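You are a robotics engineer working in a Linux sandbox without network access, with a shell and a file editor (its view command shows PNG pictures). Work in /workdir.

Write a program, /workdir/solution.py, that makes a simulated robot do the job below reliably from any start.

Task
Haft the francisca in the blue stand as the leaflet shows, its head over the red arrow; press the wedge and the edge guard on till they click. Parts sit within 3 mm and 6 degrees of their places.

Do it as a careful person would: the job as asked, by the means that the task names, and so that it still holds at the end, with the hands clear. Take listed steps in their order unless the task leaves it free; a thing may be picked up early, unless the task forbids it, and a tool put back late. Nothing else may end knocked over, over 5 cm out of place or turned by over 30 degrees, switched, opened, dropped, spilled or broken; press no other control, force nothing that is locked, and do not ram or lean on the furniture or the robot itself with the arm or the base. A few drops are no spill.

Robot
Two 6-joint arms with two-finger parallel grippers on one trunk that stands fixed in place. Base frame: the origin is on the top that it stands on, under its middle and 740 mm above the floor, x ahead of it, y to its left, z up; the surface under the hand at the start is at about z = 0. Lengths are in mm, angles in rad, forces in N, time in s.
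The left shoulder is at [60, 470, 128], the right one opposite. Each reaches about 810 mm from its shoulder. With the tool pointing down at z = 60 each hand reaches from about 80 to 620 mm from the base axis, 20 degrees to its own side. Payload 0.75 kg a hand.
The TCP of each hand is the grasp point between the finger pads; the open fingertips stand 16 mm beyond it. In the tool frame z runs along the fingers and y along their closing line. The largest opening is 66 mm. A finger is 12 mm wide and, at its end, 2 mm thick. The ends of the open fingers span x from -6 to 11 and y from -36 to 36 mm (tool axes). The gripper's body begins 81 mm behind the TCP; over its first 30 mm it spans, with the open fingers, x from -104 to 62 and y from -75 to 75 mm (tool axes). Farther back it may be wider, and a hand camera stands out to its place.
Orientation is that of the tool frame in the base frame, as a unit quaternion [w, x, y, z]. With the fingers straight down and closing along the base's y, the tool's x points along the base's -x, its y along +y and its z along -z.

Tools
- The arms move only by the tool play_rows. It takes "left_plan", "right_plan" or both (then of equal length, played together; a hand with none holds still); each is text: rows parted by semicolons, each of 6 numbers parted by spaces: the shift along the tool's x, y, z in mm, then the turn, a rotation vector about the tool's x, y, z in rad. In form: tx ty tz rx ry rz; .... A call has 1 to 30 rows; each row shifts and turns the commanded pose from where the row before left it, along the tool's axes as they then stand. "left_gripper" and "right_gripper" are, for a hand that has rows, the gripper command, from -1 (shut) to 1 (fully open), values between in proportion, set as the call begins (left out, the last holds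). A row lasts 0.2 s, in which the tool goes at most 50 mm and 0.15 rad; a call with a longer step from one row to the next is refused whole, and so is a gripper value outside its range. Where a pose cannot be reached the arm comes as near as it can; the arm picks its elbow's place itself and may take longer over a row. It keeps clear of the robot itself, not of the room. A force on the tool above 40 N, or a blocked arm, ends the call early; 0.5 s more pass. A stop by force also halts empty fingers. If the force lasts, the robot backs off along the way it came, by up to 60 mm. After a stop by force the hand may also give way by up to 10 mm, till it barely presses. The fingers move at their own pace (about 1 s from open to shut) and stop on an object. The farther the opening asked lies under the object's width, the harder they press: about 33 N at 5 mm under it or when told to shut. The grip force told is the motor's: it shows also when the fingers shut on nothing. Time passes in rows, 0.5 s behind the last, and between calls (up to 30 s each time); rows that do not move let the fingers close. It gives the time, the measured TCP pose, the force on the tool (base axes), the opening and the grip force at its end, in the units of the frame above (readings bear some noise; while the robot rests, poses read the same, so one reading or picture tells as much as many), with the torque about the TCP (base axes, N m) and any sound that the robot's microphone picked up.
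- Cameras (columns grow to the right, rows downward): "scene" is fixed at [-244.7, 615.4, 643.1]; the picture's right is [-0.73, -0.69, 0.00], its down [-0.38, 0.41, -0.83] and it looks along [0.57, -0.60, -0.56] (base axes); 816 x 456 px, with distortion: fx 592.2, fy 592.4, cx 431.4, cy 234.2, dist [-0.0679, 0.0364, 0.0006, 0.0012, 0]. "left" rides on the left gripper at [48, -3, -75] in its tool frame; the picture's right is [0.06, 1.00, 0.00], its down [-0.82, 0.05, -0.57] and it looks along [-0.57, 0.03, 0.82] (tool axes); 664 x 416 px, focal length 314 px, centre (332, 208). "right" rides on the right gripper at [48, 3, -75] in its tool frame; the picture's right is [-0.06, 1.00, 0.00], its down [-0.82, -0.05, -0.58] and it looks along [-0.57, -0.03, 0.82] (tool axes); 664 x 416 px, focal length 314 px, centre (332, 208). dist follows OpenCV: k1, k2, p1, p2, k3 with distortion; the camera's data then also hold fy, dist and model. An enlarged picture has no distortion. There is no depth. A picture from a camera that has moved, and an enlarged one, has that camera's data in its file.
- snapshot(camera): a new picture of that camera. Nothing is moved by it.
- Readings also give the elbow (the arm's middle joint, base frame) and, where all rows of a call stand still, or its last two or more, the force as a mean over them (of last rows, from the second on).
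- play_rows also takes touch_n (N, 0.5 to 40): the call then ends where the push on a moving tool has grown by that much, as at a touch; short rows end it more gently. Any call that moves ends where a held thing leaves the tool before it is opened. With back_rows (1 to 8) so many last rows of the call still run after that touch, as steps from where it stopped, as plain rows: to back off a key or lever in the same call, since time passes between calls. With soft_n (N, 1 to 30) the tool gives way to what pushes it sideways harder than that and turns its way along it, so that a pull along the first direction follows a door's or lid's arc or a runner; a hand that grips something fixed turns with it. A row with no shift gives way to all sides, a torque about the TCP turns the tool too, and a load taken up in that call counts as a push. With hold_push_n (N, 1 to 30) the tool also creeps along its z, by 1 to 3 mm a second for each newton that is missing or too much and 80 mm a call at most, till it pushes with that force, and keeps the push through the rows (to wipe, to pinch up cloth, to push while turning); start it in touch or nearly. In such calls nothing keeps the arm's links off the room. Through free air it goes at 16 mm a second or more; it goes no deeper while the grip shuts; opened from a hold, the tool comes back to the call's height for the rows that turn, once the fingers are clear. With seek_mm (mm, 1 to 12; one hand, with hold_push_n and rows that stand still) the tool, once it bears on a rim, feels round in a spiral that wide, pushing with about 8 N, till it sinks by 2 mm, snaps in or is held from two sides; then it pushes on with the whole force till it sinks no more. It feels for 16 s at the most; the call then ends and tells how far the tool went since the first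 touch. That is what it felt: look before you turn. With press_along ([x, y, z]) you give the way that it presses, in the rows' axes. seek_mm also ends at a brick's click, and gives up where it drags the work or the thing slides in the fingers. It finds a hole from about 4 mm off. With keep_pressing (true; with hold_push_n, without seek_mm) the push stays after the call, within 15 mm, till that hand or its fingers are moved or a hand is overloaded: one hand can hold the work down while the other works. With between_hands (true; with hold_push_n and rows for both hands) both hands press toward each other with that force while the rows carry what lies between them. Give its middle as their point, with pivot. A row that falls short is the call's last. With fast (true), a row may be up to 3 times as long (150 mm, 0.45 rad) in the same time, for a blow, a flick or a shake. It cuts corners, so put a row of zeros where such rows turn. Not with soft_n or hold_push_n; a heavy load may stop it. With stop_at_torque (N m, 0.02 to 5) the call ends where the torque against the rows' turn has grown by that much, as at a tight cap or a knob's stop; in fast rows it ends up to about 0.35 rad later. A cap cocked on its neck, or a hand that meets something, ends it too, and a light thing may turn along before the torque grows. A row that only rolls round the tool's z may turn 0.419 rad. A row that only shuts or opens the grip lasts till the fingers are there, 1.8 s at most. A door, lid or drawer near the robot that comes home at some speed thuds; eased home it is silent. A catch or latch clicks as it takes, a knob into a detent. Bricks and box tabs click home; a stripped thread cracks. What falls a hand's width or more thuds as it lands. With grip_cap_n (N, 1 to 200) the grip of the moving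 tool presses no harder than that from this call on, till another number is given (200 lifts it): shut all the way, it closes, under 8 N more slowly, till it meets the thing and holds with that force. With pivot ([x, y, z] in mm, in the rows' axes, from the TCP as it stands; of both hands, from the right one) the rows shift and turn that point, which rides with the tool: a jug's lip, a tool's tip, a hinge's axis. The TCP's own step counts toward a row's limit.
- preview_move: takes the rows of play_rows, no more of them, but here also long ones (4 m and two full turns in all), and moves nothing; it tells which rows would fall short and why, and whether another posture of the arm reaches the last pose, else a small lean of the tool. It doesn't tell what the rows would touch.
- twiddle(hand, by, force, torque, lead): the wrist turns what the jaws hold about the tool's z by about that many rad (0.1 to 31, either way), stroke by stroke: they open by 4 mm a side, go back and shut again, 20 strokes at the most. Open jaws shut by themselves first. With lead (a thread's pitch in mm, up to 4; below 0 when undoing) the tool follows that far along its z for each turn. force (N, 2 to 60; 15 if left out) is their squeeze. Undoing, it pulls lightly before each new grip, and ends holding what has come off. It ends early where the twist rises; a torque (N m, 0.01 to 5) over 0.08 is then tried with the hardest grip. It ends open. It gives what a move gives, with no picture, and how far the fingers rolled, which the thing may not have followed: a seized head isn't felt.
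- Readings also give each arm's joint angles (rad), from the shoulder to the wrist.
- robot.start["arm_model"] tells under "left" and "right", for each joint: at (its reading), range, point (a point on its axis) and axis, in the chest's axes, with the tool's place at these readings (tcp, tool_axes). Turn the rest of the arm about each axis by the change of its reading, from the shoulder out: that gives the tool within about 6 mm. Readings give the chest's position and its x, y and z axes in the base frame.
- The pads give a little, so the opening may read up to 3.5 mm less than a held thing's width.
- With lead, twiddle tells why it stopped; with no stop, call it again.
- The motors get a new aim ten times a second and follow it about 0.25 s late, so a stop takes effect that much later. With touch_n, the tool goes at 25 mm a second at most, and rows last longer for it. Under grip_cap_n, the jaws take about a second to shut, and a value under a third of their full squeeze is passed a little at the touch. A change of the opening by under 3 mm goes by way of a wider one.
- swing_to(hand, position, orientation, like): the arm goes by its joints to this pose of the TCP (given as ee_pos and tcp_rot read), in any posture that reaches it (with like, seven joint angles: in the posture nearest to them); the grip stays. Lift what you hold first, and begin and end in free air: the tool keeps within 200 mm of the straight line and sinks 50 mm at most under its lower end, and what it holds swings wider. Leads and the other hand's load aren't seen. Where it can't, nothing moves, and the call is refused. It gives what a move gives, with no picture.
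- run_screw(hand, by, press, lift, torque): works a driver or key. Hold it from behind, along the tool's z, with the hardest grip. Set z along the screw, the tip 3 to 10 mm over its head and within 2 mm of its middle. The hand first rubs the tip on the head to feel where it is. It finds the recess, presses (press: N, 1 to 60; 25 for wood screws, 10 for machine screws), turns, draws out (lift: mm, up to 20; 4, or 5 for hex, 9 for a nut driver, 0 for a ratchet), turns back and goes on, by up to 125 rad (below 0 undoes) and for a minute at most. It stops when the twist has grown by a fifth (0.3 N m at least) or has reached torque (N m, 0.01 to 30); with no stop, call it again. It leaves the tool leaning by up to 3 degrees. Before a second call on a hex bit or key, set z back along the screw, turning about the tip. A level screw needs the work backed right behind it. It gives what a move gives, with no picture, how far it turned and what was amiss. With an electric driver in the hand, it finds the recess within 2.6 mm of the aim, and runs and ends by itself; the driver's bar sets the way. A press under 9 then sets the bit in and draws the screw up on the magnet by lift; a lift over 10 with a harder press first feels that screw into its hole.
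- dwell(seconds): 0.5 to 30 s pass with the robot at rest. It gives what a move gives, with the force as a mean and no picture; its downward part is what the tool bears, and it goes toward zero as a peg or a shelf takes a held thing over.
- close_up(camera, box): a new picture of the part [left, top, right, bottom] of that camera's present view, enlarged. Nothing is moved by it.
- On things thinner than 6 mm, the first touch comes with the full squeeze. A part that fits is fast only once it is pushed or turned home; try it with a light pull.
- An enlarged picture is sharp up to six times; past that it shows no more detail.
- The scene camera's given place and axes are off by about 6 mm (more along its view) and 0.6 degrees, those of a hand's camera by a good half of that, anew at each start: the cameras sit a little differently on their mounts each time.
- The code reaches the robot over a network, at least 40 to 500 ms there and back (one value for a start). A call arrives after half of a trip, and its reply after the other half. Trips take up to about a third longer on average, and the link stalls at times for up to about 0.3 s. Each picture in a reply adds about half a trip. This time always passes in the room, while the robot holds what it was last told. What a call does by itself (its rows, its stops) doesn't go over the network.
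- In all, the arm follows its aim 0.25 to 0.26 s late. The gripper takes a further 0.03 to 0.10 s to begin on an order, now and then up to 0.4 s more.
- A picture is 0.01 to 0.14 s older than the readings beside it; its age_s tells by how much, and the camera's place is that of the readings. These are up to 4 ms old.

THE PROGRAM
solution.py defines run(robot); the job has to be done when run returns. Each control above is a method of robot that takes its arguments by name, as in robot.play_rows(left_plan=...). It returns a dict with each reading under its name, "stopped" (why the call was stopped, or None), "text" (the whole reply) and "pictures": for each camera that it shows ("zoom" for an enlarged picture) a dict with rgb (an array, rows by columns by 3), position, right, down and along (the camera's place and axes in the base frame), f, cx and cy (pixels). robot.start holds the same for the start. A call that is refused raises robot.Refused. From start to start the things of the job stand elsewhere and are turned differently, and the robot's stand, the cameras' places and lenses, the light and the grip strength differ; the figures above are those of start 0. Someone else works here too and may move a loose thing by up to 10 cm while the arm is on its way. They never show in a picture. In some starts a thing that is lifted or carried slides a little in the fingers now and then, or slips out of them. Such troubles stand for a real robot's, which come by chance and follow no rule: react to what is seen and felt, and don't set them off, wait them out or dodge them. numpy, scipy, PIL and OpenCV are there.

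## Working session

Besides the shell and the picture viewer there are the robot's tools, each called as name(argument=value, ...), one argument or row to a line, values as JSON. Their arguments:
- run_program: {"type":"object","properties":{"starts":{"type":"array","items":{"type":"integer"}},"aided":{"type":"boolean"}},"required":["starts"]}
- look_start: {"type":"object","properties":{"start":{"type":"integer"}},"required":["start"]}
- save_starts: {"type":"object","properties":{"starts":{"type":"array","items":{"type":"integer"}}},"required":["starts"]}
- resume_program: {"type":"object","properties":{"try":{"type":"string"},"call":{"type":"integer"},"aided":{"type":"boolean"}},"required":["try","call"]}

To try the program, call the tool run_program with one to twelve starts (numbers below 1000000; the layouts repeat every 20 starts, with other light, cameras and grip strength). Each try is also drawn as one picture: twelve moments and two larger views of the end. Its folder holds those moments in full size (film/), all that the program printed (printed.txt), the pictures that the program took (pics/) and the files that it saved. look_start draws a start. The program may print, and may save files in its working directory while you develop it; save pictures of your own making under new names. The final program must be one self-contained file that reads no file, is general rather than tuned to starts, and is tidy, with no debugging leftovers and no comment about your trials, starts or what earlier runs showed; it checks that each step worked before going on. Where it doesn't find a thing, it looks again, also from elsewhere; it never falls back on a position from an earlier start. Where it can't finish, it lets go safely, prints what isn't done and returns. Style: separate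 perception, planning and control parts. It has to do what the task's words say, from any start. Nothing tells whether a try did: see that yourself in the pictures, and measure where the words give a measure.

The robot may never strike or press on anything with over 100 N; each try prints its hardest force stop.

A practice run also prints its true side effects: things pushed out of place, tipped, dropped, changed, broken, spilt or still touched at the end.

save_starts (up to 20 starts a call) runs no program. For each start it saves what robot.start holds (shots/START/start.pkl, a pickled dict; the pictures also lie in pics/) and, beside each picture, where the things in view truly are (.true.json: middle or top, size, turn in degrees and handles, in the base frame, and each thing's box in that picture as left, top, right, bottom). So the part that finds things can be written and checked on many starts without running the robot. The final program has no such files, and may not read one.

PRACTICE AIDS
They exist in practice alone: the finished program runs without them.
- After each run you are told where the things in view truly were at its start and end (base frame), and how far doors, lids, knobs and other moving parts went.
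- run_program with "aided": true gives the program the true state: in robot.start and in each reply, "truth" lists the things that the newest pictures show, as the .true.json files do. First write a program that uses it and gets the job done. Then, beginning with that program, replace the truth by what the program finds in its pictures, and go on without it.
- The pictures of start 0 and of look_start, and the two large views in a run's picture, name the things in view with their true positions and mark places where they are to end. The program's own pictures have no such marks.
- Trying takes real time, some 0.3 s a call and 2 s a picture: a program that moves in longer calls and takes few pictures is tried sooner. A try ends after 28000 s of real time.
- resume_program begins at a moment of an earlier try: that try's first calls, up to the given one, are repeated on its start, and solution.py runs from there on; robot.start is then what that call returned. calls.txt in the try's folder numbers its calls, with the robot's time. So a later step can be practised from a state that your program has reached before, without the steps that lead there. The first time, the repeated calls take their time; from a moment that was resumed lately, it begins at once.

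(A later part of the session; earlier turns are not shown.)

```bash
cd /workdir/dev; cat src/d_fit.py src/d_paint.py
```

```text
# ======================================================================================
# Perception: fitting the models to the edges in pictures
# ======================================================================================

class Node:
    """A pose in a chain of poses, with a Gaussian prior."""

    def __init__(self, t, mm=1.0, deg=1.0):
        self.t = t.copy()
        self.expect(t, mm, deg)

    def expect(self, t, mm, deg, pivot=None):
        """Sets the prior, with its spreads along and about the axes of the node before it, at a pivot."""
        axes = np.kron(np.eye(2), t[:3, :3])
        if pivot is not None:
            axes[:3, 3:] = cross(t[:3, :3].T, pivot - t[:3, 3]).T
        self.prior = t.copy()
        self.info = axes.T @ np.diag(1 / np.r_[np.ones(3) * mm, np.ones(3) * deg * DEG] ** 2) @ axes


def chain_pose(chain):
    t = np.eye(4)
    for node in chain:
        t = t @ node.t
    return t


class Body:
    """A mesh at the end of a chain of nodes."""

    def __init__(self, mesh, *chain):
        self.mesh, self.chain = mesh, list(chain)

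    @property
    def t(self):
        return chain_pose(self.chain)


class View:
    """A picture without distortion, its camera's chain of nodes, and what blocks the sight."""

    def __init__(self, picture, chain, blockers=()):
        rgb = picture["rgb"]
        self.f, self.centre = float(picture["f"]), np.array([picture["cx"], picture["cy"]], float) - 0.5
        if "dist" in picture:
            k = np.array([[self.f, 0, self.centre[0]], [0, picture["fy"], self.centre[1]], [0, 0, 1]])
            new = k.copy()
            new[1, 1] = self.f
            rgb = cv2.undistort(rgb, k, np.array(picture["dist"], float), None, new)
        self.rgb, self.size = rgb, np.array(rgb.shape[1::-1])
        self.smooth = cv2.GaussianBlur(rgb.astype(np.float32), (0, 0), 0.8)
        self.chain, self.blockers, self.table = list(chain), list(blockers), None

    @property
    def t(self):
        return chain_pose(self.chain)

    def paints(self):
        return paint_chances(self.smooth, self.table).astype(np.float16)

    def sample(self, layer, points):
        """A layer's values where these points show, 0 outside the picture."""
        pixels, depth = self.project(points)
        at = np.rint(np.clip(pixels, 0, self.size - 1)).astype(int)
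        return layer[..., at[..., 1], at[..., 0]] * (self.inside(pixels) & (depth > 20))

    def freeze(self, node):
        """Keeps the view usable after the robot has moved on, with its camera at this node."""
        self.chain, self.blockers = [node], [Body(body.mesh, Node(body.t)) for body in self.blockers]
        return self

    def pixels(self, local):
        return local[..., :2] / np.maximum(local[..., 2:], 1.0) * self.f + self.centre

    def project(self, points):
        local = apply(inv(self.t), points)
        return self.pixels(local), local[..., 2]

    def rays(self, pixels):
        local = (np.asarray(pixels, float) - self.centre) / self.f
        return np.concatenate([local, np.ones_like(local[..., :1])], -1) @ self.t[:3, :3].T

    def on_level(self, pixels, z):
        d, origin = self.rays(pixels), self.t[:3, 3]
        return origin + d * ((z - origin[2]) / np.minimum(d[..., 2], -1e-3))[..., None]

    def inside(self, pixels, border=0):
        return ((pixels >= border) & (pixels <= self.size - 1 - border)).all(-1)

    def may_show(self, body):
        pixel, depth = self.project(apply(body.t, body.mesh.middle))
        if depth < body.mesh.radius * 1.2:
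            return depth > -body.mesh.radius
        return bool(self.inside(pixel, -1.5 * self.f * body.mesh.radius / (depth - body.mesh.radius)))

    def facing(self, body):
        """A body's points in the camera's axes, and which of its triangles face the camera."""
        rel = inv(self.t) @ body.t
        return apply(rel, body.mesh.v), body.mesh.normal @ inv(rel)[:3, 3] > body.mesh.offset

    def triangles(self, bodies):
        found = [np.zeros((0, 3, 3))]
        for body in bodies:
            if self.may_show(body):
                local, front = self.facing(body)
                found.append(local[body.mesh.f[front]])
        return np.vstack(found)

    def shows(self, points, bodies=(), border=4):
        local = apply(inv(self.t), points)
        seen = (local[:, 2] > 20) & self.inside(self.pixels(local), border)
        seen[seen] = ~hidden(local[seen], self.triangles([*bodies, *self.blockers]))
        return seen


def hidden(points, triangles, slack=1.0):
    """Which points (camera axes) lie more than slack behind one of the triangles."""
    if not len(points) or not len(triangles):
        return np.zeros(len(points), bool)
    flat = points[:, :2] / points[:, 2:]
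    depth = triangles[:, :, 2]
    corner = triangles[:, :, :2] / np.maximum(depth, 1.0)[:, :, None]
    near = (depth.max(1) > 0) & (depth.min(1) < points[:, 2].max())
    near &= (depth.min(1) < 1) | ((corner.max(1) > flat.min(0)) & (corner.min(1) < flat.max(0))).all(1)
    a, b, c = (triangles[near, i] for i in range(3))
    sides = [cross(b, a), cross(c, b), cross(a, c)]
    rays = (points / np.linalg.norm(points, axis=1, keepdims=True)).astype(np.float32)
    within = rays @ sides[0].T.astype(np.float32) >= 0
    for side in sides[1:]:
        within &= rays @ side.T.astype(np.float32) >= 0
    i, k = np.nonzero(within)
    normal = sum(sides)[k]
    reach = (normal * a[k]).sum(1) / np.maximum((normal * rays[i]).sum(1), 1e-9)
    out = np.zeros(len(points), bool)
    out[i[reach < np.linalg.norm(points[i], axis=1) - slack]] = True
    return out


def edge_points(view, body, triangles, count):
    """Points on a body's visible edges (camera axes), their normals in the picture, their edges, their spacing."""
    mesh = body.mesh
    local, front = view.facing(body)
    fronts = front[mesh.sides].sum(1)
    edges = np.nonzero(((fronts == 1) | (fronts == 2) & mesh.sharp) & (local[mesh.edges, 2] > 10).all(1))[0]
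    a, b = local[mesh.edges[edges, 0]], local[mesh.edges[edges, 1]]
    pa, pb = view.pixels(a), view.pixels(b)
    keep = ((np.maximum(pa, pb) > 0) & (np.minimum(pa, pb) < view.size)).all(1)
    edges, a, b, along = edges[keep], a[keep], b[keep], (pb - pa)[keep]
    length = np.linalg.norm(along, axis=1) + 1e-9
    total = np.minimum(length, view.size[0]).sum()
    if total < 10:
        return np.zeros((0, 3)), np.zeros((0, 2)), edges[:0], 1.0
    spacing = max(total / count, 2.5)
    ends = np.cumsum(length)
    at = np.arange(spacing / 2, ends[-1], spacing)
    k = np.searchsorted(ends, at)
    share = ((ends[k] - at) / length[k])[:, None]
    points = a[k] * share + b[k] * (1 - share)
    normals = along[k][:, ::-1] * [1, -1] / length[k, None]
    seen = view.inside(view.pixels(points), 3)
    seen[seen] = ~hidden(points[seen], triangles)
    return points[seen], normals[seen], edges[k[seen]], spacing


def edge_peaks(view, pixels, normals, reach, keep=4):
    """Offsets along the normals, and strengths (0 to 1), of the picture's edges near these pixels."""
    stride = max(1.0, reach / 30)
    offsets = np.arange(-np.ceil(reach / stride) - 2, np.ceil(reach / stride) + 3) * stride
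    line = pixels[:, None] + normals[:, None] * offsets[None, :, None]
    profile = 0
    for side in (-2.0, 0.0, 2.0):
        at = (line + normals[:, None, ::-1] * [side, -side]).astype(np.float32)
        profile = profile + cv2.remap(view.smooth, at, None, cv2.INTER_LINEAR, borderMode=cv2.BORDER_REPLICATE) / 3
    slope = np.linalg.norm(profile[:, 2:] - profile[:, :-2], axis=2) / 2
    slope *= 80 / (30 + profile[:, 1:-1].mean(2))
    before, mid, after = slope[:, :-2], slope[:, 1:-1], slope[:, 2:]
    power = np.where((mid >= before) & (mid > after), mid ** 2 / (mid ** 2 + 9.0), 0)
    fine = offsets[2:-2] + stride * np.clip((after - before) / (2 * (2 * mid - before - after) + 1e-6), -0.5, 0.5)
    best = np.argsort(-power, axis=1)[:, :keep]
    return np.take_along_axis(fine, best, 1), np.take_along_axis(power, best, 1)


class Match:
    """The edges of one body in one view, with how they move with the free nodes and as the body swells."""

    def __init__(self, view, body, triangles, free, reach_mm, count):
        self.view, self.body = view, body
        self.points, self.normals, edges, spacing = edge_points(view, body, triangles, count)
        self.count = len(self.points)
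        if not self.count:
            return
        p, n = self.points, self.normals
        self.scale = view.f / np.median(p[:, 2])
        self.reach = float(np.clip(reach_mm * self.scale, 3, 90))
        self.offsets, self.power = edge_peaks(view, view.pixels(p), n, self.reach)
        self.noise = 0.5 + 0.06 * self.scale
        self.weight = min(1.0, spacing / 25) / (0.35 ** 2 + (0.12 * self.scale) ** 2)
        camera = view.t
        pull = np.c_[n, -(n * p[:, :2]).sum(1) / p[:, 2]] * (view.f / p[:, 2:]) @ camera[:3, :3].T
        world = apply(camera, p)
        self.swell, self.swelling = 0.0, (pull @ body.t[:3, :3] * body.mesh.outward[edges]).sum(1) * body.mesh.slack
        self.jac = np.zeros((self.count, 6 * len(free)))
        for sign, chain in ((1, body.chain), (-1, view.chain)):
            frame = np.eye(4)
            for node in chain:
                frame = frame @ node.t
                if node in free:
                    k, g = 6 * free.index(node), pull @ frame[:3, :3]
                    self.jac[:, k:k + 6] += sign * np.c_[g, cross(apply(inv(frame), world), g)]

    def equations(self, change, width):
        """The normal equations for the nodes' change, at a tolerance from 1 (wide) to 0 (tight)."""
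        sigma = self.noise * (max(self.reach / 2, self.noise) / self.noise) ** width
        moved = self.jac @ change
        miss = (self.offsets - (moved + self.swell * self.swelling)[:, None]) / sigma
        like = self.power * np.exp(-0.5 * miss ** 2)
        total = like.sum(1)
        self.support = like.max(1)
        want = (like * self.offsets).sum(1) / (total + 1e-9)
        weight = self.weight * total / (total + 0.25) * (self.noise / sigma) ** 0.7
        share = weight * self.swelling / (weight @ self.swelling ** 2 + 1)
        self.swell = share @ (want - moved)
        weighted = self.jac.T * weight - np.outer(self.jac.T @ (weight * self.swelling), share)
        return weighted @ self.jac, weighted @ want


class Fit:
    """Moves the free nodes so that the bodies' edges fall on the edges in the views."""

    def __init__(self, views, bodies, free, reaches=(6, 3, 1.2), others=(), count=260):
        self.free = free = list(free)
        for reach in reaches:
            self.matches = []
            for view in views:
                triangles = view.triangles(dict.fromkeys([*bodies, *others, *view.blockers]))
                found = [Match(view, b, triangles, free, reach, count) for b in bodies if view.may_show(b)]
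                self.matches += [m for m in found if m.count]
            prior = np.zeros((6 * len(free),) * 2)
            for k, node in enumerate(free):
                prior[6 * k:6 * k + 6, 6 * k:6 * k + 6] = node.info
            home = np.concatenate([gap(node.t, node.prior) for node in free] + [[]])
            change = np.zeros(len(home))
            for width in (1, 0.85, 0.7, 0.55, 0.4, 0.25, 0.1, 0, 0):
                self.info, pull = prior, prior @ home
                for m in self.matches:
                    info, want = m.equations(change, width)
                    self.info, pull = self.info + info, pull + want
                change = np.linalg.solve(self.info, pull)
            for k, node in enumerate(free):
                node.t = step(node.t, change[6 * k:6 * k + 6])

    def support(self, body=None, view=None):
        """The share of the expected edges that the pictures bear out."""
        parts = [m.support for m in self.matches if body in (None, m.body) and view in (None, m.view)]
        return float(np.concatenate(parts).mean()) if parts else 0.0

    def seen(self, body=None, view=None):
        return sum(m.count for m in self.matches if body in (None, m.body) and view in (None, m.view))

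    def covariance(self, node):
        k = 6 * self.free.index(node)
        return np.linalg.inv(self.info)[k:k + 6, k:k + 6]


def edge_maps(view, shrink):
    """How strong the picture's edges are in each of eight directions, at a reduced size."""
    small = cv2.resize(view.smooth, None, fx=1 / shrink, fy=1 / shrink, interpolation=cv2.INTER_AREA)
    gx, gy = (cv2.Sobel(small, cv2.CV_32F, *d) / 8 for d in ((1, 0), (0, 1)))
    gain = (80 / (30 + small.mean(2))) ** 2
    xx, xy, yy = ((a * b).sum(2) * gain for a, b in ((gx, gx), (gx, gy), (gy, gy)))
    maps = []
    for a in np.arange(8) * np.pi / 8:
        across = np.cos(a) ** 2 * xx + np.sin(2 * a) * xy + np.sin(a) ** 2 * yy
        strength = np.maximum(across - 3 * (xx + yy - across), 0)
        strength = cv2.dilate((strength / (strength + 12)).astype(np.float32), np.ones((2, 2)))
        maps.append(cv2.GaussianBlur(strength, (0, 0), 0.8))
    return np.array(maps)


def best_shift(view, bodies, span, rolls=(0.0,), others=(), shrink=2.0):
    """The shift (pixels) and roll of the picture that lay the bodies' edges best on its edges."""
    triangles = view.triangles(dict.fromkeys([*bodies, *others, *view.blockers]))
    found = [edge_points(view, b, triangles, 200) for b in bodies if view.may_show(b)]
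    if sum(len(f[0]) for f in found) < 20:
        return np.zeros(2), 0.0, 0.0
    pixels = view.pixels(np.vstack([f[0] for f in found])) - view.centre
    normals = np.vstack([f[1] for f in found])
    n = int(np.ceil(span / shrink))
    maps = edge_maps(view, shrink)
    maps = np.pad(maps, ((0, 0), (2 * n, 2 * n), (2 * n, 2 * n)), constant_values=0.2)
    grid = np.arange(-n, n + 1)
    doubt = 0.04 * (grid[:, None] ** 2 + grid ** 2) / n ** 2
    best = (np.zeros(2), 0.0, -1.0)
    for roll in rolls:
        at = np.rint((pixels @ rot_z(roll)[:2, :2].T + view.centre + 0.5) / shrink - 0.5).astype(int) + n
        at = np.clip(at, 0, np.array(maps.shape[:0:-1]) - 2 * n - 1)
        bins = np.rint((np.arctan2(normals[:, 1], normals[:, 0]) + roll) * 8 / np.pi).astype(int) % 8
        score = sum(maps[k, v:v + 2 * n + 1, u:u + 2 * n + 1] for k, (u, v) in zip(bins, at)) / len(at) - doubt
        v, u = np.unravel_index(score.argmax(), score.shape)
        if score[v, u] > best[2]:
            best = (np.array([u - n, v - n]) * shrink, roll, float(score[v, u]))
    return best


# ======================================================================================
# Perception: telling the materials by their colour
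# ======================================================================================

# A colour is log(red / green), log(blue / green) and log(green), each less that of the table.
# A paint covers a stretch of the first two, with a width, and a range of the third.
SHADES = [(WOOD, (-0.02, 0.04), (0.08, -0.14), 0.03, (-1.0, 1.0)),
          (WALNUT, (0.01, 0.17), (0.09, 0.04), 0.03, (-1.6, -0.15)),
          (BLUE, (-0.45, 0.53), (-0.27, 0.42), 0.035, (-1.5, 0.1)),
          (PAPER, (-0.18, 0.30), (-0.16, 0.28), 0.025, (0.1, 1.2)),
          (STEEL, (-0.24, 0.44), (-0.14, 0.30), 0.03, (-1.0, 1.0)),
          (BLACK, (-0.20, 0.38), (0.02, -0.02), 0.05, (-4.0, -1.1)),
          (BLACK, (-0.75, 0.15), (-0.35, -0.1), 0.1, (-3.0, 0.0)),
          (BRASS, (0.08, -0.42), (0.30, -1.50), 0.08, (-1.8, 0.3)),
          (BRASS, (-0.20, -0.08), (0.06, -0.50), 0.05, (0.0, 1.2)),
          (RUST, (0.24, 0.06), (0.60, -0.80), 0.055, (-2.5, 0.4)),
          (RUST, (0.58, -0.35), (0.85, -0.65), 0.09, (-2.8, -1.0)),
          (RED, (0.58, 0.28), (1.15, 0.18), 0.08, (-2.0, 0.0)),
          (RED, (0.72, 0.05), (1.02, -0.08), 0.10, (-2.8, -0.8))]


def colours(rgb):
    red, green, blue = np.moveaxis(np.log(rgb + np.float32(4)), -1, 0)
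    return np.stack([red - green, blue - green, green], -1)


def paint_chances(rgb, table):
    """For each paint and pixel, the chance that the pixel shows that paint."""
    u, v, light = np.moveaxis(colours(rgb) - np.float32(table), -1, 0)
    noise = (1.2 / (rgb[..., 1] + 4)) ** 2
    like = np.zeros((RED + 1, *u.shape), np.float32)
    for paint, (u0, v0), (u1, v1), width, (low, high) in SHADES:
        du, dv = u1 - u0, v1 - v0
        along = np.clip(((u - u0) * du + (v - v0) * dv) / (du * du + dv * dv), 0, 1)
        miss = ((u - u0 - along * du) ** 2 + (v - v0 - along * dv) ** 2) / (width ** 2 + noise)
        miss += ((light - np.clip(light, low, high)) / 0.2) ** 2
        like[paint] = np.maximum(like[paint], (1 + miss / 6) ** -4)
    return like / (like.sum(0) + 0.002)


def evidence_weights(paint):
    """How much (-1 to 1) the sight of each paint speaks for this one."""
    weights = np.float32([-1] * BLACK + [0] + [-0.2] * 3)
    weights[paint] = 1
    weights[RUST] = {RED: 0.4, WALNUT: 0.8}.get(paint, weights[RUST])
    return weights


def paint_fill(view, part, others):
    """How well (-1 to 1) a part's paint covers what a view should show of it."""
    mesh, t = part.mesh, part.t
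    sights = apply(inv(t), view.t[:3, 3]) - mesh.specks
    weights = (sights * mesh.normal[mesh.speck_faces]).sum(1) / np.linalg.norm(sights, axis=1) ** 3
    points, weights = apply(t, mesh.specks[weights > 0]), weights[weights > 0]
    weights *= view.shows(points, dict.fromkeys([part, *others]))
    return evidence_weights(part.paint) @ view.sample(view.paints, points) @ weights / max(weights.sum(), 1e-9)


def likeness(fit, part, others):
    """How well (up to about 1.3) edges and colour together bear out a part that has been fitted to some views."""
    scores = [match.support.mean() + paint_fill(match.view, part, others) / 3
              for match in fit.matches if match.body is part and match.count > 15]
    return float(np.mean(scores)) if scores else 0.0


def silhouette(shape, triangles):
    """A mask of these triangles, given in pixels."""
    mask = np.zeros(shape, np.uint8)
    for corners in np.rint(np.clip(triangles, -4000, 4000) * 8).astype(np.int32):
        cv2.fillConvexPoly(mask, corners, 1, cv2.LINE_8, 3)
    return mask


def covered(view, bodies, grow):
    """The pixels of a view that these bodies take up, with a border of grow mm."""
    mask = np.zeros(view.rgb.shape[:2], bool)
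    for body in bodies:
        triangles = view.triangles([body])
        triangles = triangles[(triangles[:, :, 2] > 10).all(1)]
        if len(triangles):
            size = 2 * int(grow * view.f / np.median(triangles[:, :, 2])) + 3
            mask |= cv2.dilate(silhouette(mask.shape, view.pixels(triangles)), np.ones((size, size))) > 0
    return mask


class Patch:
    """What speaks for and against a paint round a point, seen square on from a view's camera."""

    SCALE = 1.25

    def __init__(self, view, point, radius, paint, explained, blockers):
        local = apply(inv(view.t), point)
        turn, self.size = turn_onto(Z, local), 2 * int(radius * self.SCALE)
        self.from_room, self.f = inv(view.t @ pose(rot=turn)), self.SCALE * np.linalg.norm(local)
        across = (np.arange(self.size) - self.size / 2) / self.f
        rays = np.dstack([*np.meshgrid(across, across), np.ones((self.size, self.size))]) @ turn.T
        at, free = view.pixels(rays * 100).astype(np.float32), ~covered(view, explained, 1.5)
        layers = np.tensordot(evidence_weights(paint), view.paints, 1), 1 - np.float32(view.paints[BLACK])
        evidence, self.open = (cv2.remap(layer * free, at, None, cv2.INTER_LINEAR) for layer in layers)
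        coarse = rays[2::4, 2::4]
        blocked = hidden(coarse.reshape(-1, 3) * np.linalg.norm(local), view.triangles([*blockers, *view.blockers]), 40)
        clear = cv2.resize(np.float32(~blocked.reshape(coarse.shape[:2])), evidence.shape)
        self.evidence, self.open = evidence * clear, self.open * clear

    def pixels(self, points):
        local = apply(self.from_room, points)
        return local[..., :2] / local[..., 2:] * self.f + self.size / 2

    def outline(self, mesh, t):
        """A mesh's silhouette and the patch's pixel at its corner."""
        front = mesh.normal @ inv(self.from_room @ t)[:3, 3] > mesh.offset
        pixels = self.pixels(apply(t, mesh.v))
        corner = np.floor(pixels.min(0))
        shape = np.ceil(pixels.max(0) - corner).astype(int)[::-1] + 1
        return silhouette(shape, (pixels - corner)[mesh.f[front]]).astype(np.float32), corner

    def sums(self, layer, mesh, t, shifts):
        """The sums of a layer (in square mm) over the silhouettes of a mesh at a pose with each shift."""
        mask, corner = self.outline(mesh, t)
        middle = apply(t, mesh.middle)
        at = np.rint(corner + self.pixels(middle + shifts) - self.pixels(middle)).astype(int)
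        low, size = at.min(0) - 1, np.ptp(at, axis=0) + mask.shape[::-1] + 2
        window = cv2.warpAffine(layer, np.c_[np.eye(2), -low].astype(float), tuple(size), flags=cv2.INTER_NEAREST)
        sums = cv2.dilate(cv2.matchTemplate(window, mask, cv2.TM_CCORR), np.ones((3, 3)))
        return sums[at[:, 1] - low[1], at[:, 0] - low[0]] / self.SCALE ** 2

    def agreement(self, mesh, t):
        """How well (-1 to 1) the paint fills a mesh's silhouette, and the share of that which is in sight."""
        whole, seen, paint = (self.sums(layer, mesh, t, np.zeros((1, 3)))[0]
                              for layer in (np.ones_like(self.open), self.open, self.evidence))
        return paint / max(seen, 1.0), seen / max(whole, 1.0)
```

```bash
cd /workdir/dev; cat src/e_world.py src/f_eyes.py
```

```text
# ======================================================================================
# What is known of the robot and the room
# ======================================================================================

class Calibration:
    """How a hand truly stands for its joint readings: a Kalman filter on its offsets.

    The state holds six joint offsets, the offset of the arm's base, that of the tool,
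    and an offset of the tool that holds only near the posture at which it was seen.
    """

    SPREAD = np.r_[np.array([1.0, 1.0, 1.0, 2.5, 2.0, 3.0]) * DEG,
                   [6.0] * 3, [0.4 * DEG] * 3, [0.4] * 3, [0.3 * DEG] * 3, [0.8] * 3, [0.25 * DEG] * 3]

    def __init__(self, side):
        self.side, self.mean, self.cov = side, np.zeros(24), np.diag(self.SPREAD ** 2)

    def frames(self):
        shoulder = pose(SHOULDER[self.side])
        return step(shoulder, self.mean[6:12]) @ inv(shoulder), step(pose(), self.mean[12:18] + self.mean[18:])

    def tool(self, q):
        base, tool = self.frames()
        return base @ forward(self.side, q + self.mean[:6]) @ tool

    def joints(self, t):
        base, tool = self.frames()
        return inverse(self.side, inv(base) @ t @ inv(tool)) - self.mean[:6]

    def slopes(self, q):
        t = self.tool(q)
        base = np.eye(6)
        base[:3, 3:] = cross(np.eye(3), t[:3, 3] - SHOULDER[self.side]).T
        own = np.kron(np.eye(2), t[:3, :3].T)
        return np.hstack([own @ jacobian(self.side, q + self.mean[:6]), own @ base, np.eye(6), np.eye(6)])

    def node(self, node, q):
        """Sets a node to the tool's pose, with its uncertainty."""
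        slopes = self.slopes(q)
        node.t = node.prior = self.tool(q)
        node.info = np.linalg.inv(slopes @ self.cov @ slopes.T)

    def learn(self, node, q, covariance):
        """Takes over what a fit has made of the tool's node."""
        gain = self.cov @ self.slopes(q).T @ node.info
        self.mean = self.mean + gain @ gap(node.prior, node.t)
        self.cov = self.cov - gain @ (np.linalg.inv(node.info) - covariance) @ gain.T
        self.node(node, q)

    def travel(self, way, spread=1.0):
        """Lets the local offset fade over a way of the joints (rad)."""
        keep = np.r_[np.ones(18), np.full(6, np.exp(-way / 0.6))]
        self.mean = self.mean * keep
        self.cov = self.cov * np.outer(keep, keep) + np.diag((1 - keep ** 2) * (spread * self.SPREAD) ** 2)


class ArmState:
    """An arm as it stands now: joint readings, true tool pose, opening, and what it holds."""

    def __init__(self, side, reading, picture):
        self.side, self.calibration, self.held, self.q = side, Calibration(side), None, None
        self.node, self.fingers = Node(pose()), [Node(pose()), Node(pose())]
        self.links = [Node(pose()), Node(pose()), self.node]
        self.tips = [Body(mesh, self.node, finger) for mesh, finger in zip(FINGER_TIPS, self.fingers)]
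        self.roots = [Body(mesh, self.node, finger) for mesh, finger in zip(FINGER_ROOTS, self.fingers)]
        self.bodies = [Body(mesh, link) for mesh, link in zip(LINK_MESHES, self.links)]
        self.update(reading)
        self.told_mount = inv(forward(side, self.q)) @ camera_pose(picture)
        self.mount = Node(self.told_mount, 3, 0.3)

    def update(self, reading):
        w, x, y, z = reading[self.side + "_tcp_rot"]
        self.width = float(reading[self.side + "_gripper_width"])
        self.force = np.array(reading[self.side + "_force"], float)
        self.move(pose(reading[self.side + "_ee_pos"], Rotation.from_quat([x, y, z, w]).as_matrix()))

    def move(self, told):
        q = inverse(self.side, told)
        if self.q is not None:
            self.calibration.travel(np.abs(q - self.q).max(), 2.5 if self.held and self.held.kind == "head" else 1.0)
        self.q = q
        self.calibration.node(self.node, q)
        self.links[0].t, self.links[1].t, _ = arm_frames(self.side, self.posture)
        for finger, sign in zip(self.fingers, (1, -1)):
            finger.t = pose((0, sign * self.width / 2, 0))

    @property
    def t(self):
        return self.node.t

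    @property
    def doubt(self):
        """The spread (rad) of the tool's orientation."""
        return np.sqrt(np.diag(np.linalg.inv(self.node.info))[3:].max())

    @property
    def posture(self):
        """The joint angles at which a flawless arm would have its tool where this one's is."""
        return inverse(self.side, self.t)

    def solids(self):
        return arm_solids(self.side, self.t, self.width)

    def hold(self, part):
        """Takes a part to be between the pads, where it can slide and swivel but hardly turn otherwise."""
        part.put(part.t, [self.node])
        part.node.expect(part.node.t, 2, [0.8, 4, 0.8], PAD)
        self.held = part

    def let_go(self):
        self.held.put(self.held.t)
        self.held = None


def arm_solids(side, tool, opening):
    half = opening / 2 + 24
    fingers = [Solid(-26, 32, -half, half, -81, -30), Solid(-12, 16, -half + 6, half - 6, -30, 16)]
    frames = (*arm_frames(side, inverse(side, tool))[:2], tool, tool)
    return [solid.moved(t) for t, solids in zip(frames, LINK_SOLIDS + (fingers,)) for solid in solids]


class Part(Body):
    """One of the things to be put together. Its pose hangs from the room, a hand or the part that carries it."""

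    def __init__(self, kind, base, home, gates, out=Z):
        """Its seat is the pose home on a base, entered against out through openings at the distances in gates."""
        self.kind, self.node = kind, Node(pose())
        super().__init__(MESHES[kind], self.node)
        self.base, self.home, self.gates, self.out = base, home, gates, out
        self.paint, self.moves, self.failed_picks = self.mesh.paint[0], 0, []
        self.known = self.examined = self.fitted = False

    def put(self, t, parents=(), mm=1.0, deg=1.0):
        """Sets the part's pose in the room, from now on riding with the parents."""
        self.chain, self.known = [*parents, self.node], True
        self.node.t = inv(chain_pose(parents)) @ t
        self.node.expect(self.node.t, mm, deg)

    def solids(self, t=None):
        return [solid.moved(self.t if t is None else t) for solid in SOLIDS[self.kind]]

    def seat(self, short=0.0):
        """The part's pose this far short of its seat, on its base as that stands or is going to."""
        pending = isinstance(self.base, Part) and not self.base.fitted
        return (self.base.seat() if pending else self.base.t) @ shifted(self.home, short * self.out)

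    def twist(self):
        """How far the part is turned from its seat about its own z."""
        return gap(self.seat(), self.t)[5]

    def relabel(self, symmetry):
        self.node.t = self.node.t @ symmetry
        self.node.prior = self.node.prior @ symmetry
        axes = np.kron(np.eye(2), symmetry[:3, :3])
        self.node.info = axes.T @ self.node.info @ axes

    def mount(self):
        """Takes the part to sit on its base, with the play that it has there."""
        self.put(self.seat(), self.base.chain)
        tilt = 0.8 if self.kind in ("haft", *CLICKING) else 2.0
        self.node.expect(self.node.t, 0.7 + 1.5 * self.out, [tilt, tilt, 0.8 if self.kind in CLICKING else 3])

    def accept(self):
        """Takes the part to be fitted. How an oval is turned shows too poorly from the side to be measured anew."""
        self.fitted = True
        if self.kind in ("haft", *TUBES):
            self.node.info = self.node.info + np.diag([0, 0, 0, 0, 0, 1 / (0.7 * DEG) ** 2])
            self.node.prior = self.node.prior @ pose(rot=rot_z(self.twist()))


def assembly(stand):
    """The parts in the leaflet's order."""
    def on_haft(kind, z, levels):
        return Part(kind, haft, pose((0, 0, z)), [level - z - MESHES[kind].low[2] for level in levels])
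    haft = Part("haft", stand, pose((0, 0, -44), rot_z(-np.pi / 2)), [60.0])
    sleeves = [on_haft(kind, z, (HAFT_TIP, HAFT_SHOULDER)) for kind, z in (("ring", 75), ("grip", 127), ("ring", 179))]
    collar, head, wedge = (on_haft(kind, z, [HAFT_TIP]) for kind, z in (("collar", 249.5), ("head", 263.5), ("wedge", 287)))
    return [haft, *sleeves, collar, head, wedge, Part("guard", head, pose((116, 0, 39), rot_y(np.pi / 2)), [19.0], X)]


class World:
    def __init__(self, reading, pictures):
        self.arms = {side: ArmState(side, reading, pictures[side]) for side in HANDS}
        self.scene = Node(camera_pose(pictures["scene"]), 10, 0.8)
        self.stand, self.leaflet, self.unknown, self.sounds = Node(pose()), None, [], []
        self.fixtures = [Body(mesh, self.stand) for mesh in FIXTURES.values()]
        self.trunk = Body(TRUNK_MESH)
        self.parts = assembly(self.fixtures[0])

    def update(self, reading):
        for arm in self.arms.values():
            arm.update(reading)

    def known_parts(self, but=()):
        return [part for part in self.parts if part.known and part not in but]

    def fitted_parts(self):
        return [part for part in self.parts if part.fitted]

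    def bodies(self):
        return self.known_parts() + self.fixtures

    def explained(self, paint, but=()):
        """The known things that could be taken for a part of this paint, or hide it."""
        return self.known_parts(but) + [Body(ARROW, self.stand)] * int(paint == RED)

    def fixture_solids(self):
        return [solid.moved(self.stand.t) for solid in FIXTURE_SOLIDS]

    def fixed_solids(self):
        leaflet = [solid.moved(self.leaflet.t) for solid in LEAFLET_SOLIDS] if self.leaflet else []
        return [TABLE, *WALLS, *TRUNK, *ARM_BASES, *ARM_KEEP_OUTS, *leaflet, *self.fixture_solids()]

    def ground(self, points):
        """The height of the table or fixture under each point."""
        heights = np.zeros(len(points))
        for solid in self.fixture_solids():
            top = solid.t[2, 3] + solid.half[2]
            heights = np.maximum(heights, top * (solid.distance(points * [1, 1, 0] + (top - 1) * Z) < 0))
        return heights

    def solids(self, but=()):
        return self.fixed_solids() + self.unknown + [s for part in self.known_parts(but) for s in part.solids()]

    def blockers(self, camera):
        """What may stand in a camera's sight, other than the things of the job."""
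        found = [self.trunk] + ([self.leaflet] if self.leaflet else [])
        for side, arm in self.arms.items():
            found += arm.tips + arm.roots + (arm.bodies[:2] if side == camera else arm.bodies)
        return found


def camera_pose(picture):
    u, _, v = np.linalg.svd(np.c_[picture["right"], picture["down"], picture["along"]])
    return pose(picture["position"], u @ v)


# ======================================================================================
# Perception: taking pictures and measuring in them
# ======================================================================================

class Eyes:
    """Takes pictures, and keeps the table's colour as each camera sees it."""

    SPOTS = spread(0, 500, -440, 440, 0, 26, 45)

    def __init__(self, robot, world):
        self.robot, self.world, self.samples = robot, world, {camera: np.zeros((0, 3)) for camera in (*HANDS, "scene")}

    def chain(self, camera):
        arm = self.world.arms.get(camera)
        return [arm.node, arm.mount] if arm else [self.world.scene]

    def view(self, camera, picture=None):
        picture = picture or self.robot.snapshot(camera=camera)["pictures"][camera]
        arm = self.world.arms.get(camera)
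        if arm:
            arm.move(camera_pose(picture) @ inv(arm.told_mount))
        view = View(picture, self.chain(camera), self.world.blockers(camera))
        if len(self.samples[camera]) < 2500:
            spots = self.SPOTS[self.world.ground(self.SPOTS) == 0]
            u, v = np.rint(view.project(spots[view.shows(spots)])[0]).astype(int).T
            self.samples[camera] = np.vstack([self.samples[camera], colours(view.smooth[v, u])])
        view.table = np.median(self.samples[camera], 0) if len(self.samples[camera]) else np.zeros(3)
        return view

    def zoom(self, camera, points, border=15.0):
        """An enlarged view of these points with a border (mm) round them."""
        lens = self.robot.start["pictures"][camera]
        size = np.array(lens["rgb"].shape[1::-1])
        local = apply(inv(chain_pose(self.chain(camera))), points)
        pixels = local[:, :2] / np.maximum(local[:, 2:], 10) * lens["f"] + [lens["cx"], lens["cy"]]
        span = np.ptp(pixels, axis=0) + 2 * border * lens["f"] / max(local[:, 2].mean(), 10)
        half = size / 2 * np.clip((span / size).max(), 1 / 5, 1)
        middle = np.clip((pixels.min(0) + pixels.max(0)) / 2, half, size - half)
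        corners = [int(v) for v in (*(middle - half), *(middle + half))]
        return self.view(camera, self.robot.close_up(camera=camera, box=corners)["pictures"]["zoom"])

    def learn(self, fit):
        """Takes what a fit says of the hands into their calibration."""
        for arm in self.world.arms.values():
            if arm.node in fit.free:
                arm.calibration.learn(arm.node, arm.q, fit.covariance(arm.node))

    def find_mount(self, side, view):
        """Finds how a hand's camera sits from where its finger tips show."""
        arm = self.world.arms[side]
        shift, _, _ = best_shift(view, arm.tips, 30)
        arm.mount.t = step(arm.mount.t, np.r_[-shift / view.f * 80, 0, 0, 0, 0])
        Fit([view], arm.tips, [arm.mount], (4, 2, 1))

    def locate_hand(self, side, view):
        """Finds a hand's true pose from the fixtures in its camera's view, and tells whether that worked."""
        arm, fixtures = self.world.arms[side], self.world.fixtures
        doubt = arm.doubt
        for span in ([3 * doubt] if doubt > 0.6 * DEG else []) + [2 * DEG]:
            rolls = np.arange(-span, span, 1.5 * DEG) if span > 2 * DEG else [0.0]
            shift, roll, _ = best_shift(view, fixtures, view.f * span * 1.1, rolls, self.world.known_parts())
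            turn = view.t[:3, :3] @ [shift[1] / view.f, -shift[0] / view.f, -roll]
            arm.node.t = turned(arm.node.t, turn, view.t[:3, 3])
        fit = Fit([view], fixtures, [arm.node], (10, 5, 2.5, 1.5), self.world.known_parts())
        good = fit.support() > 0.45 and fit.seen() > 100
        if good:
            self.learn(fit)
        arm.calibration.node(arm.node, arm.q)
        return good

    def measure(self, views, bodies, nodes):
        """Fits the bodies and the fixtures, with these nodes and the hands that look free to move."""
        arms = [arm for arm in self.world.arms.values() if any(view.chain[0] is arm.node for view in views)]
        tips = [tip for arm in arms for tip in arm.tips] if len(arms) > 1 else []
        return Fit(views, bodies + self.world.fixtures + tips, [arm.node for arm in arms] + nodes, (5, 3, 1.5, 1),
                   self.world.known_parts())
```

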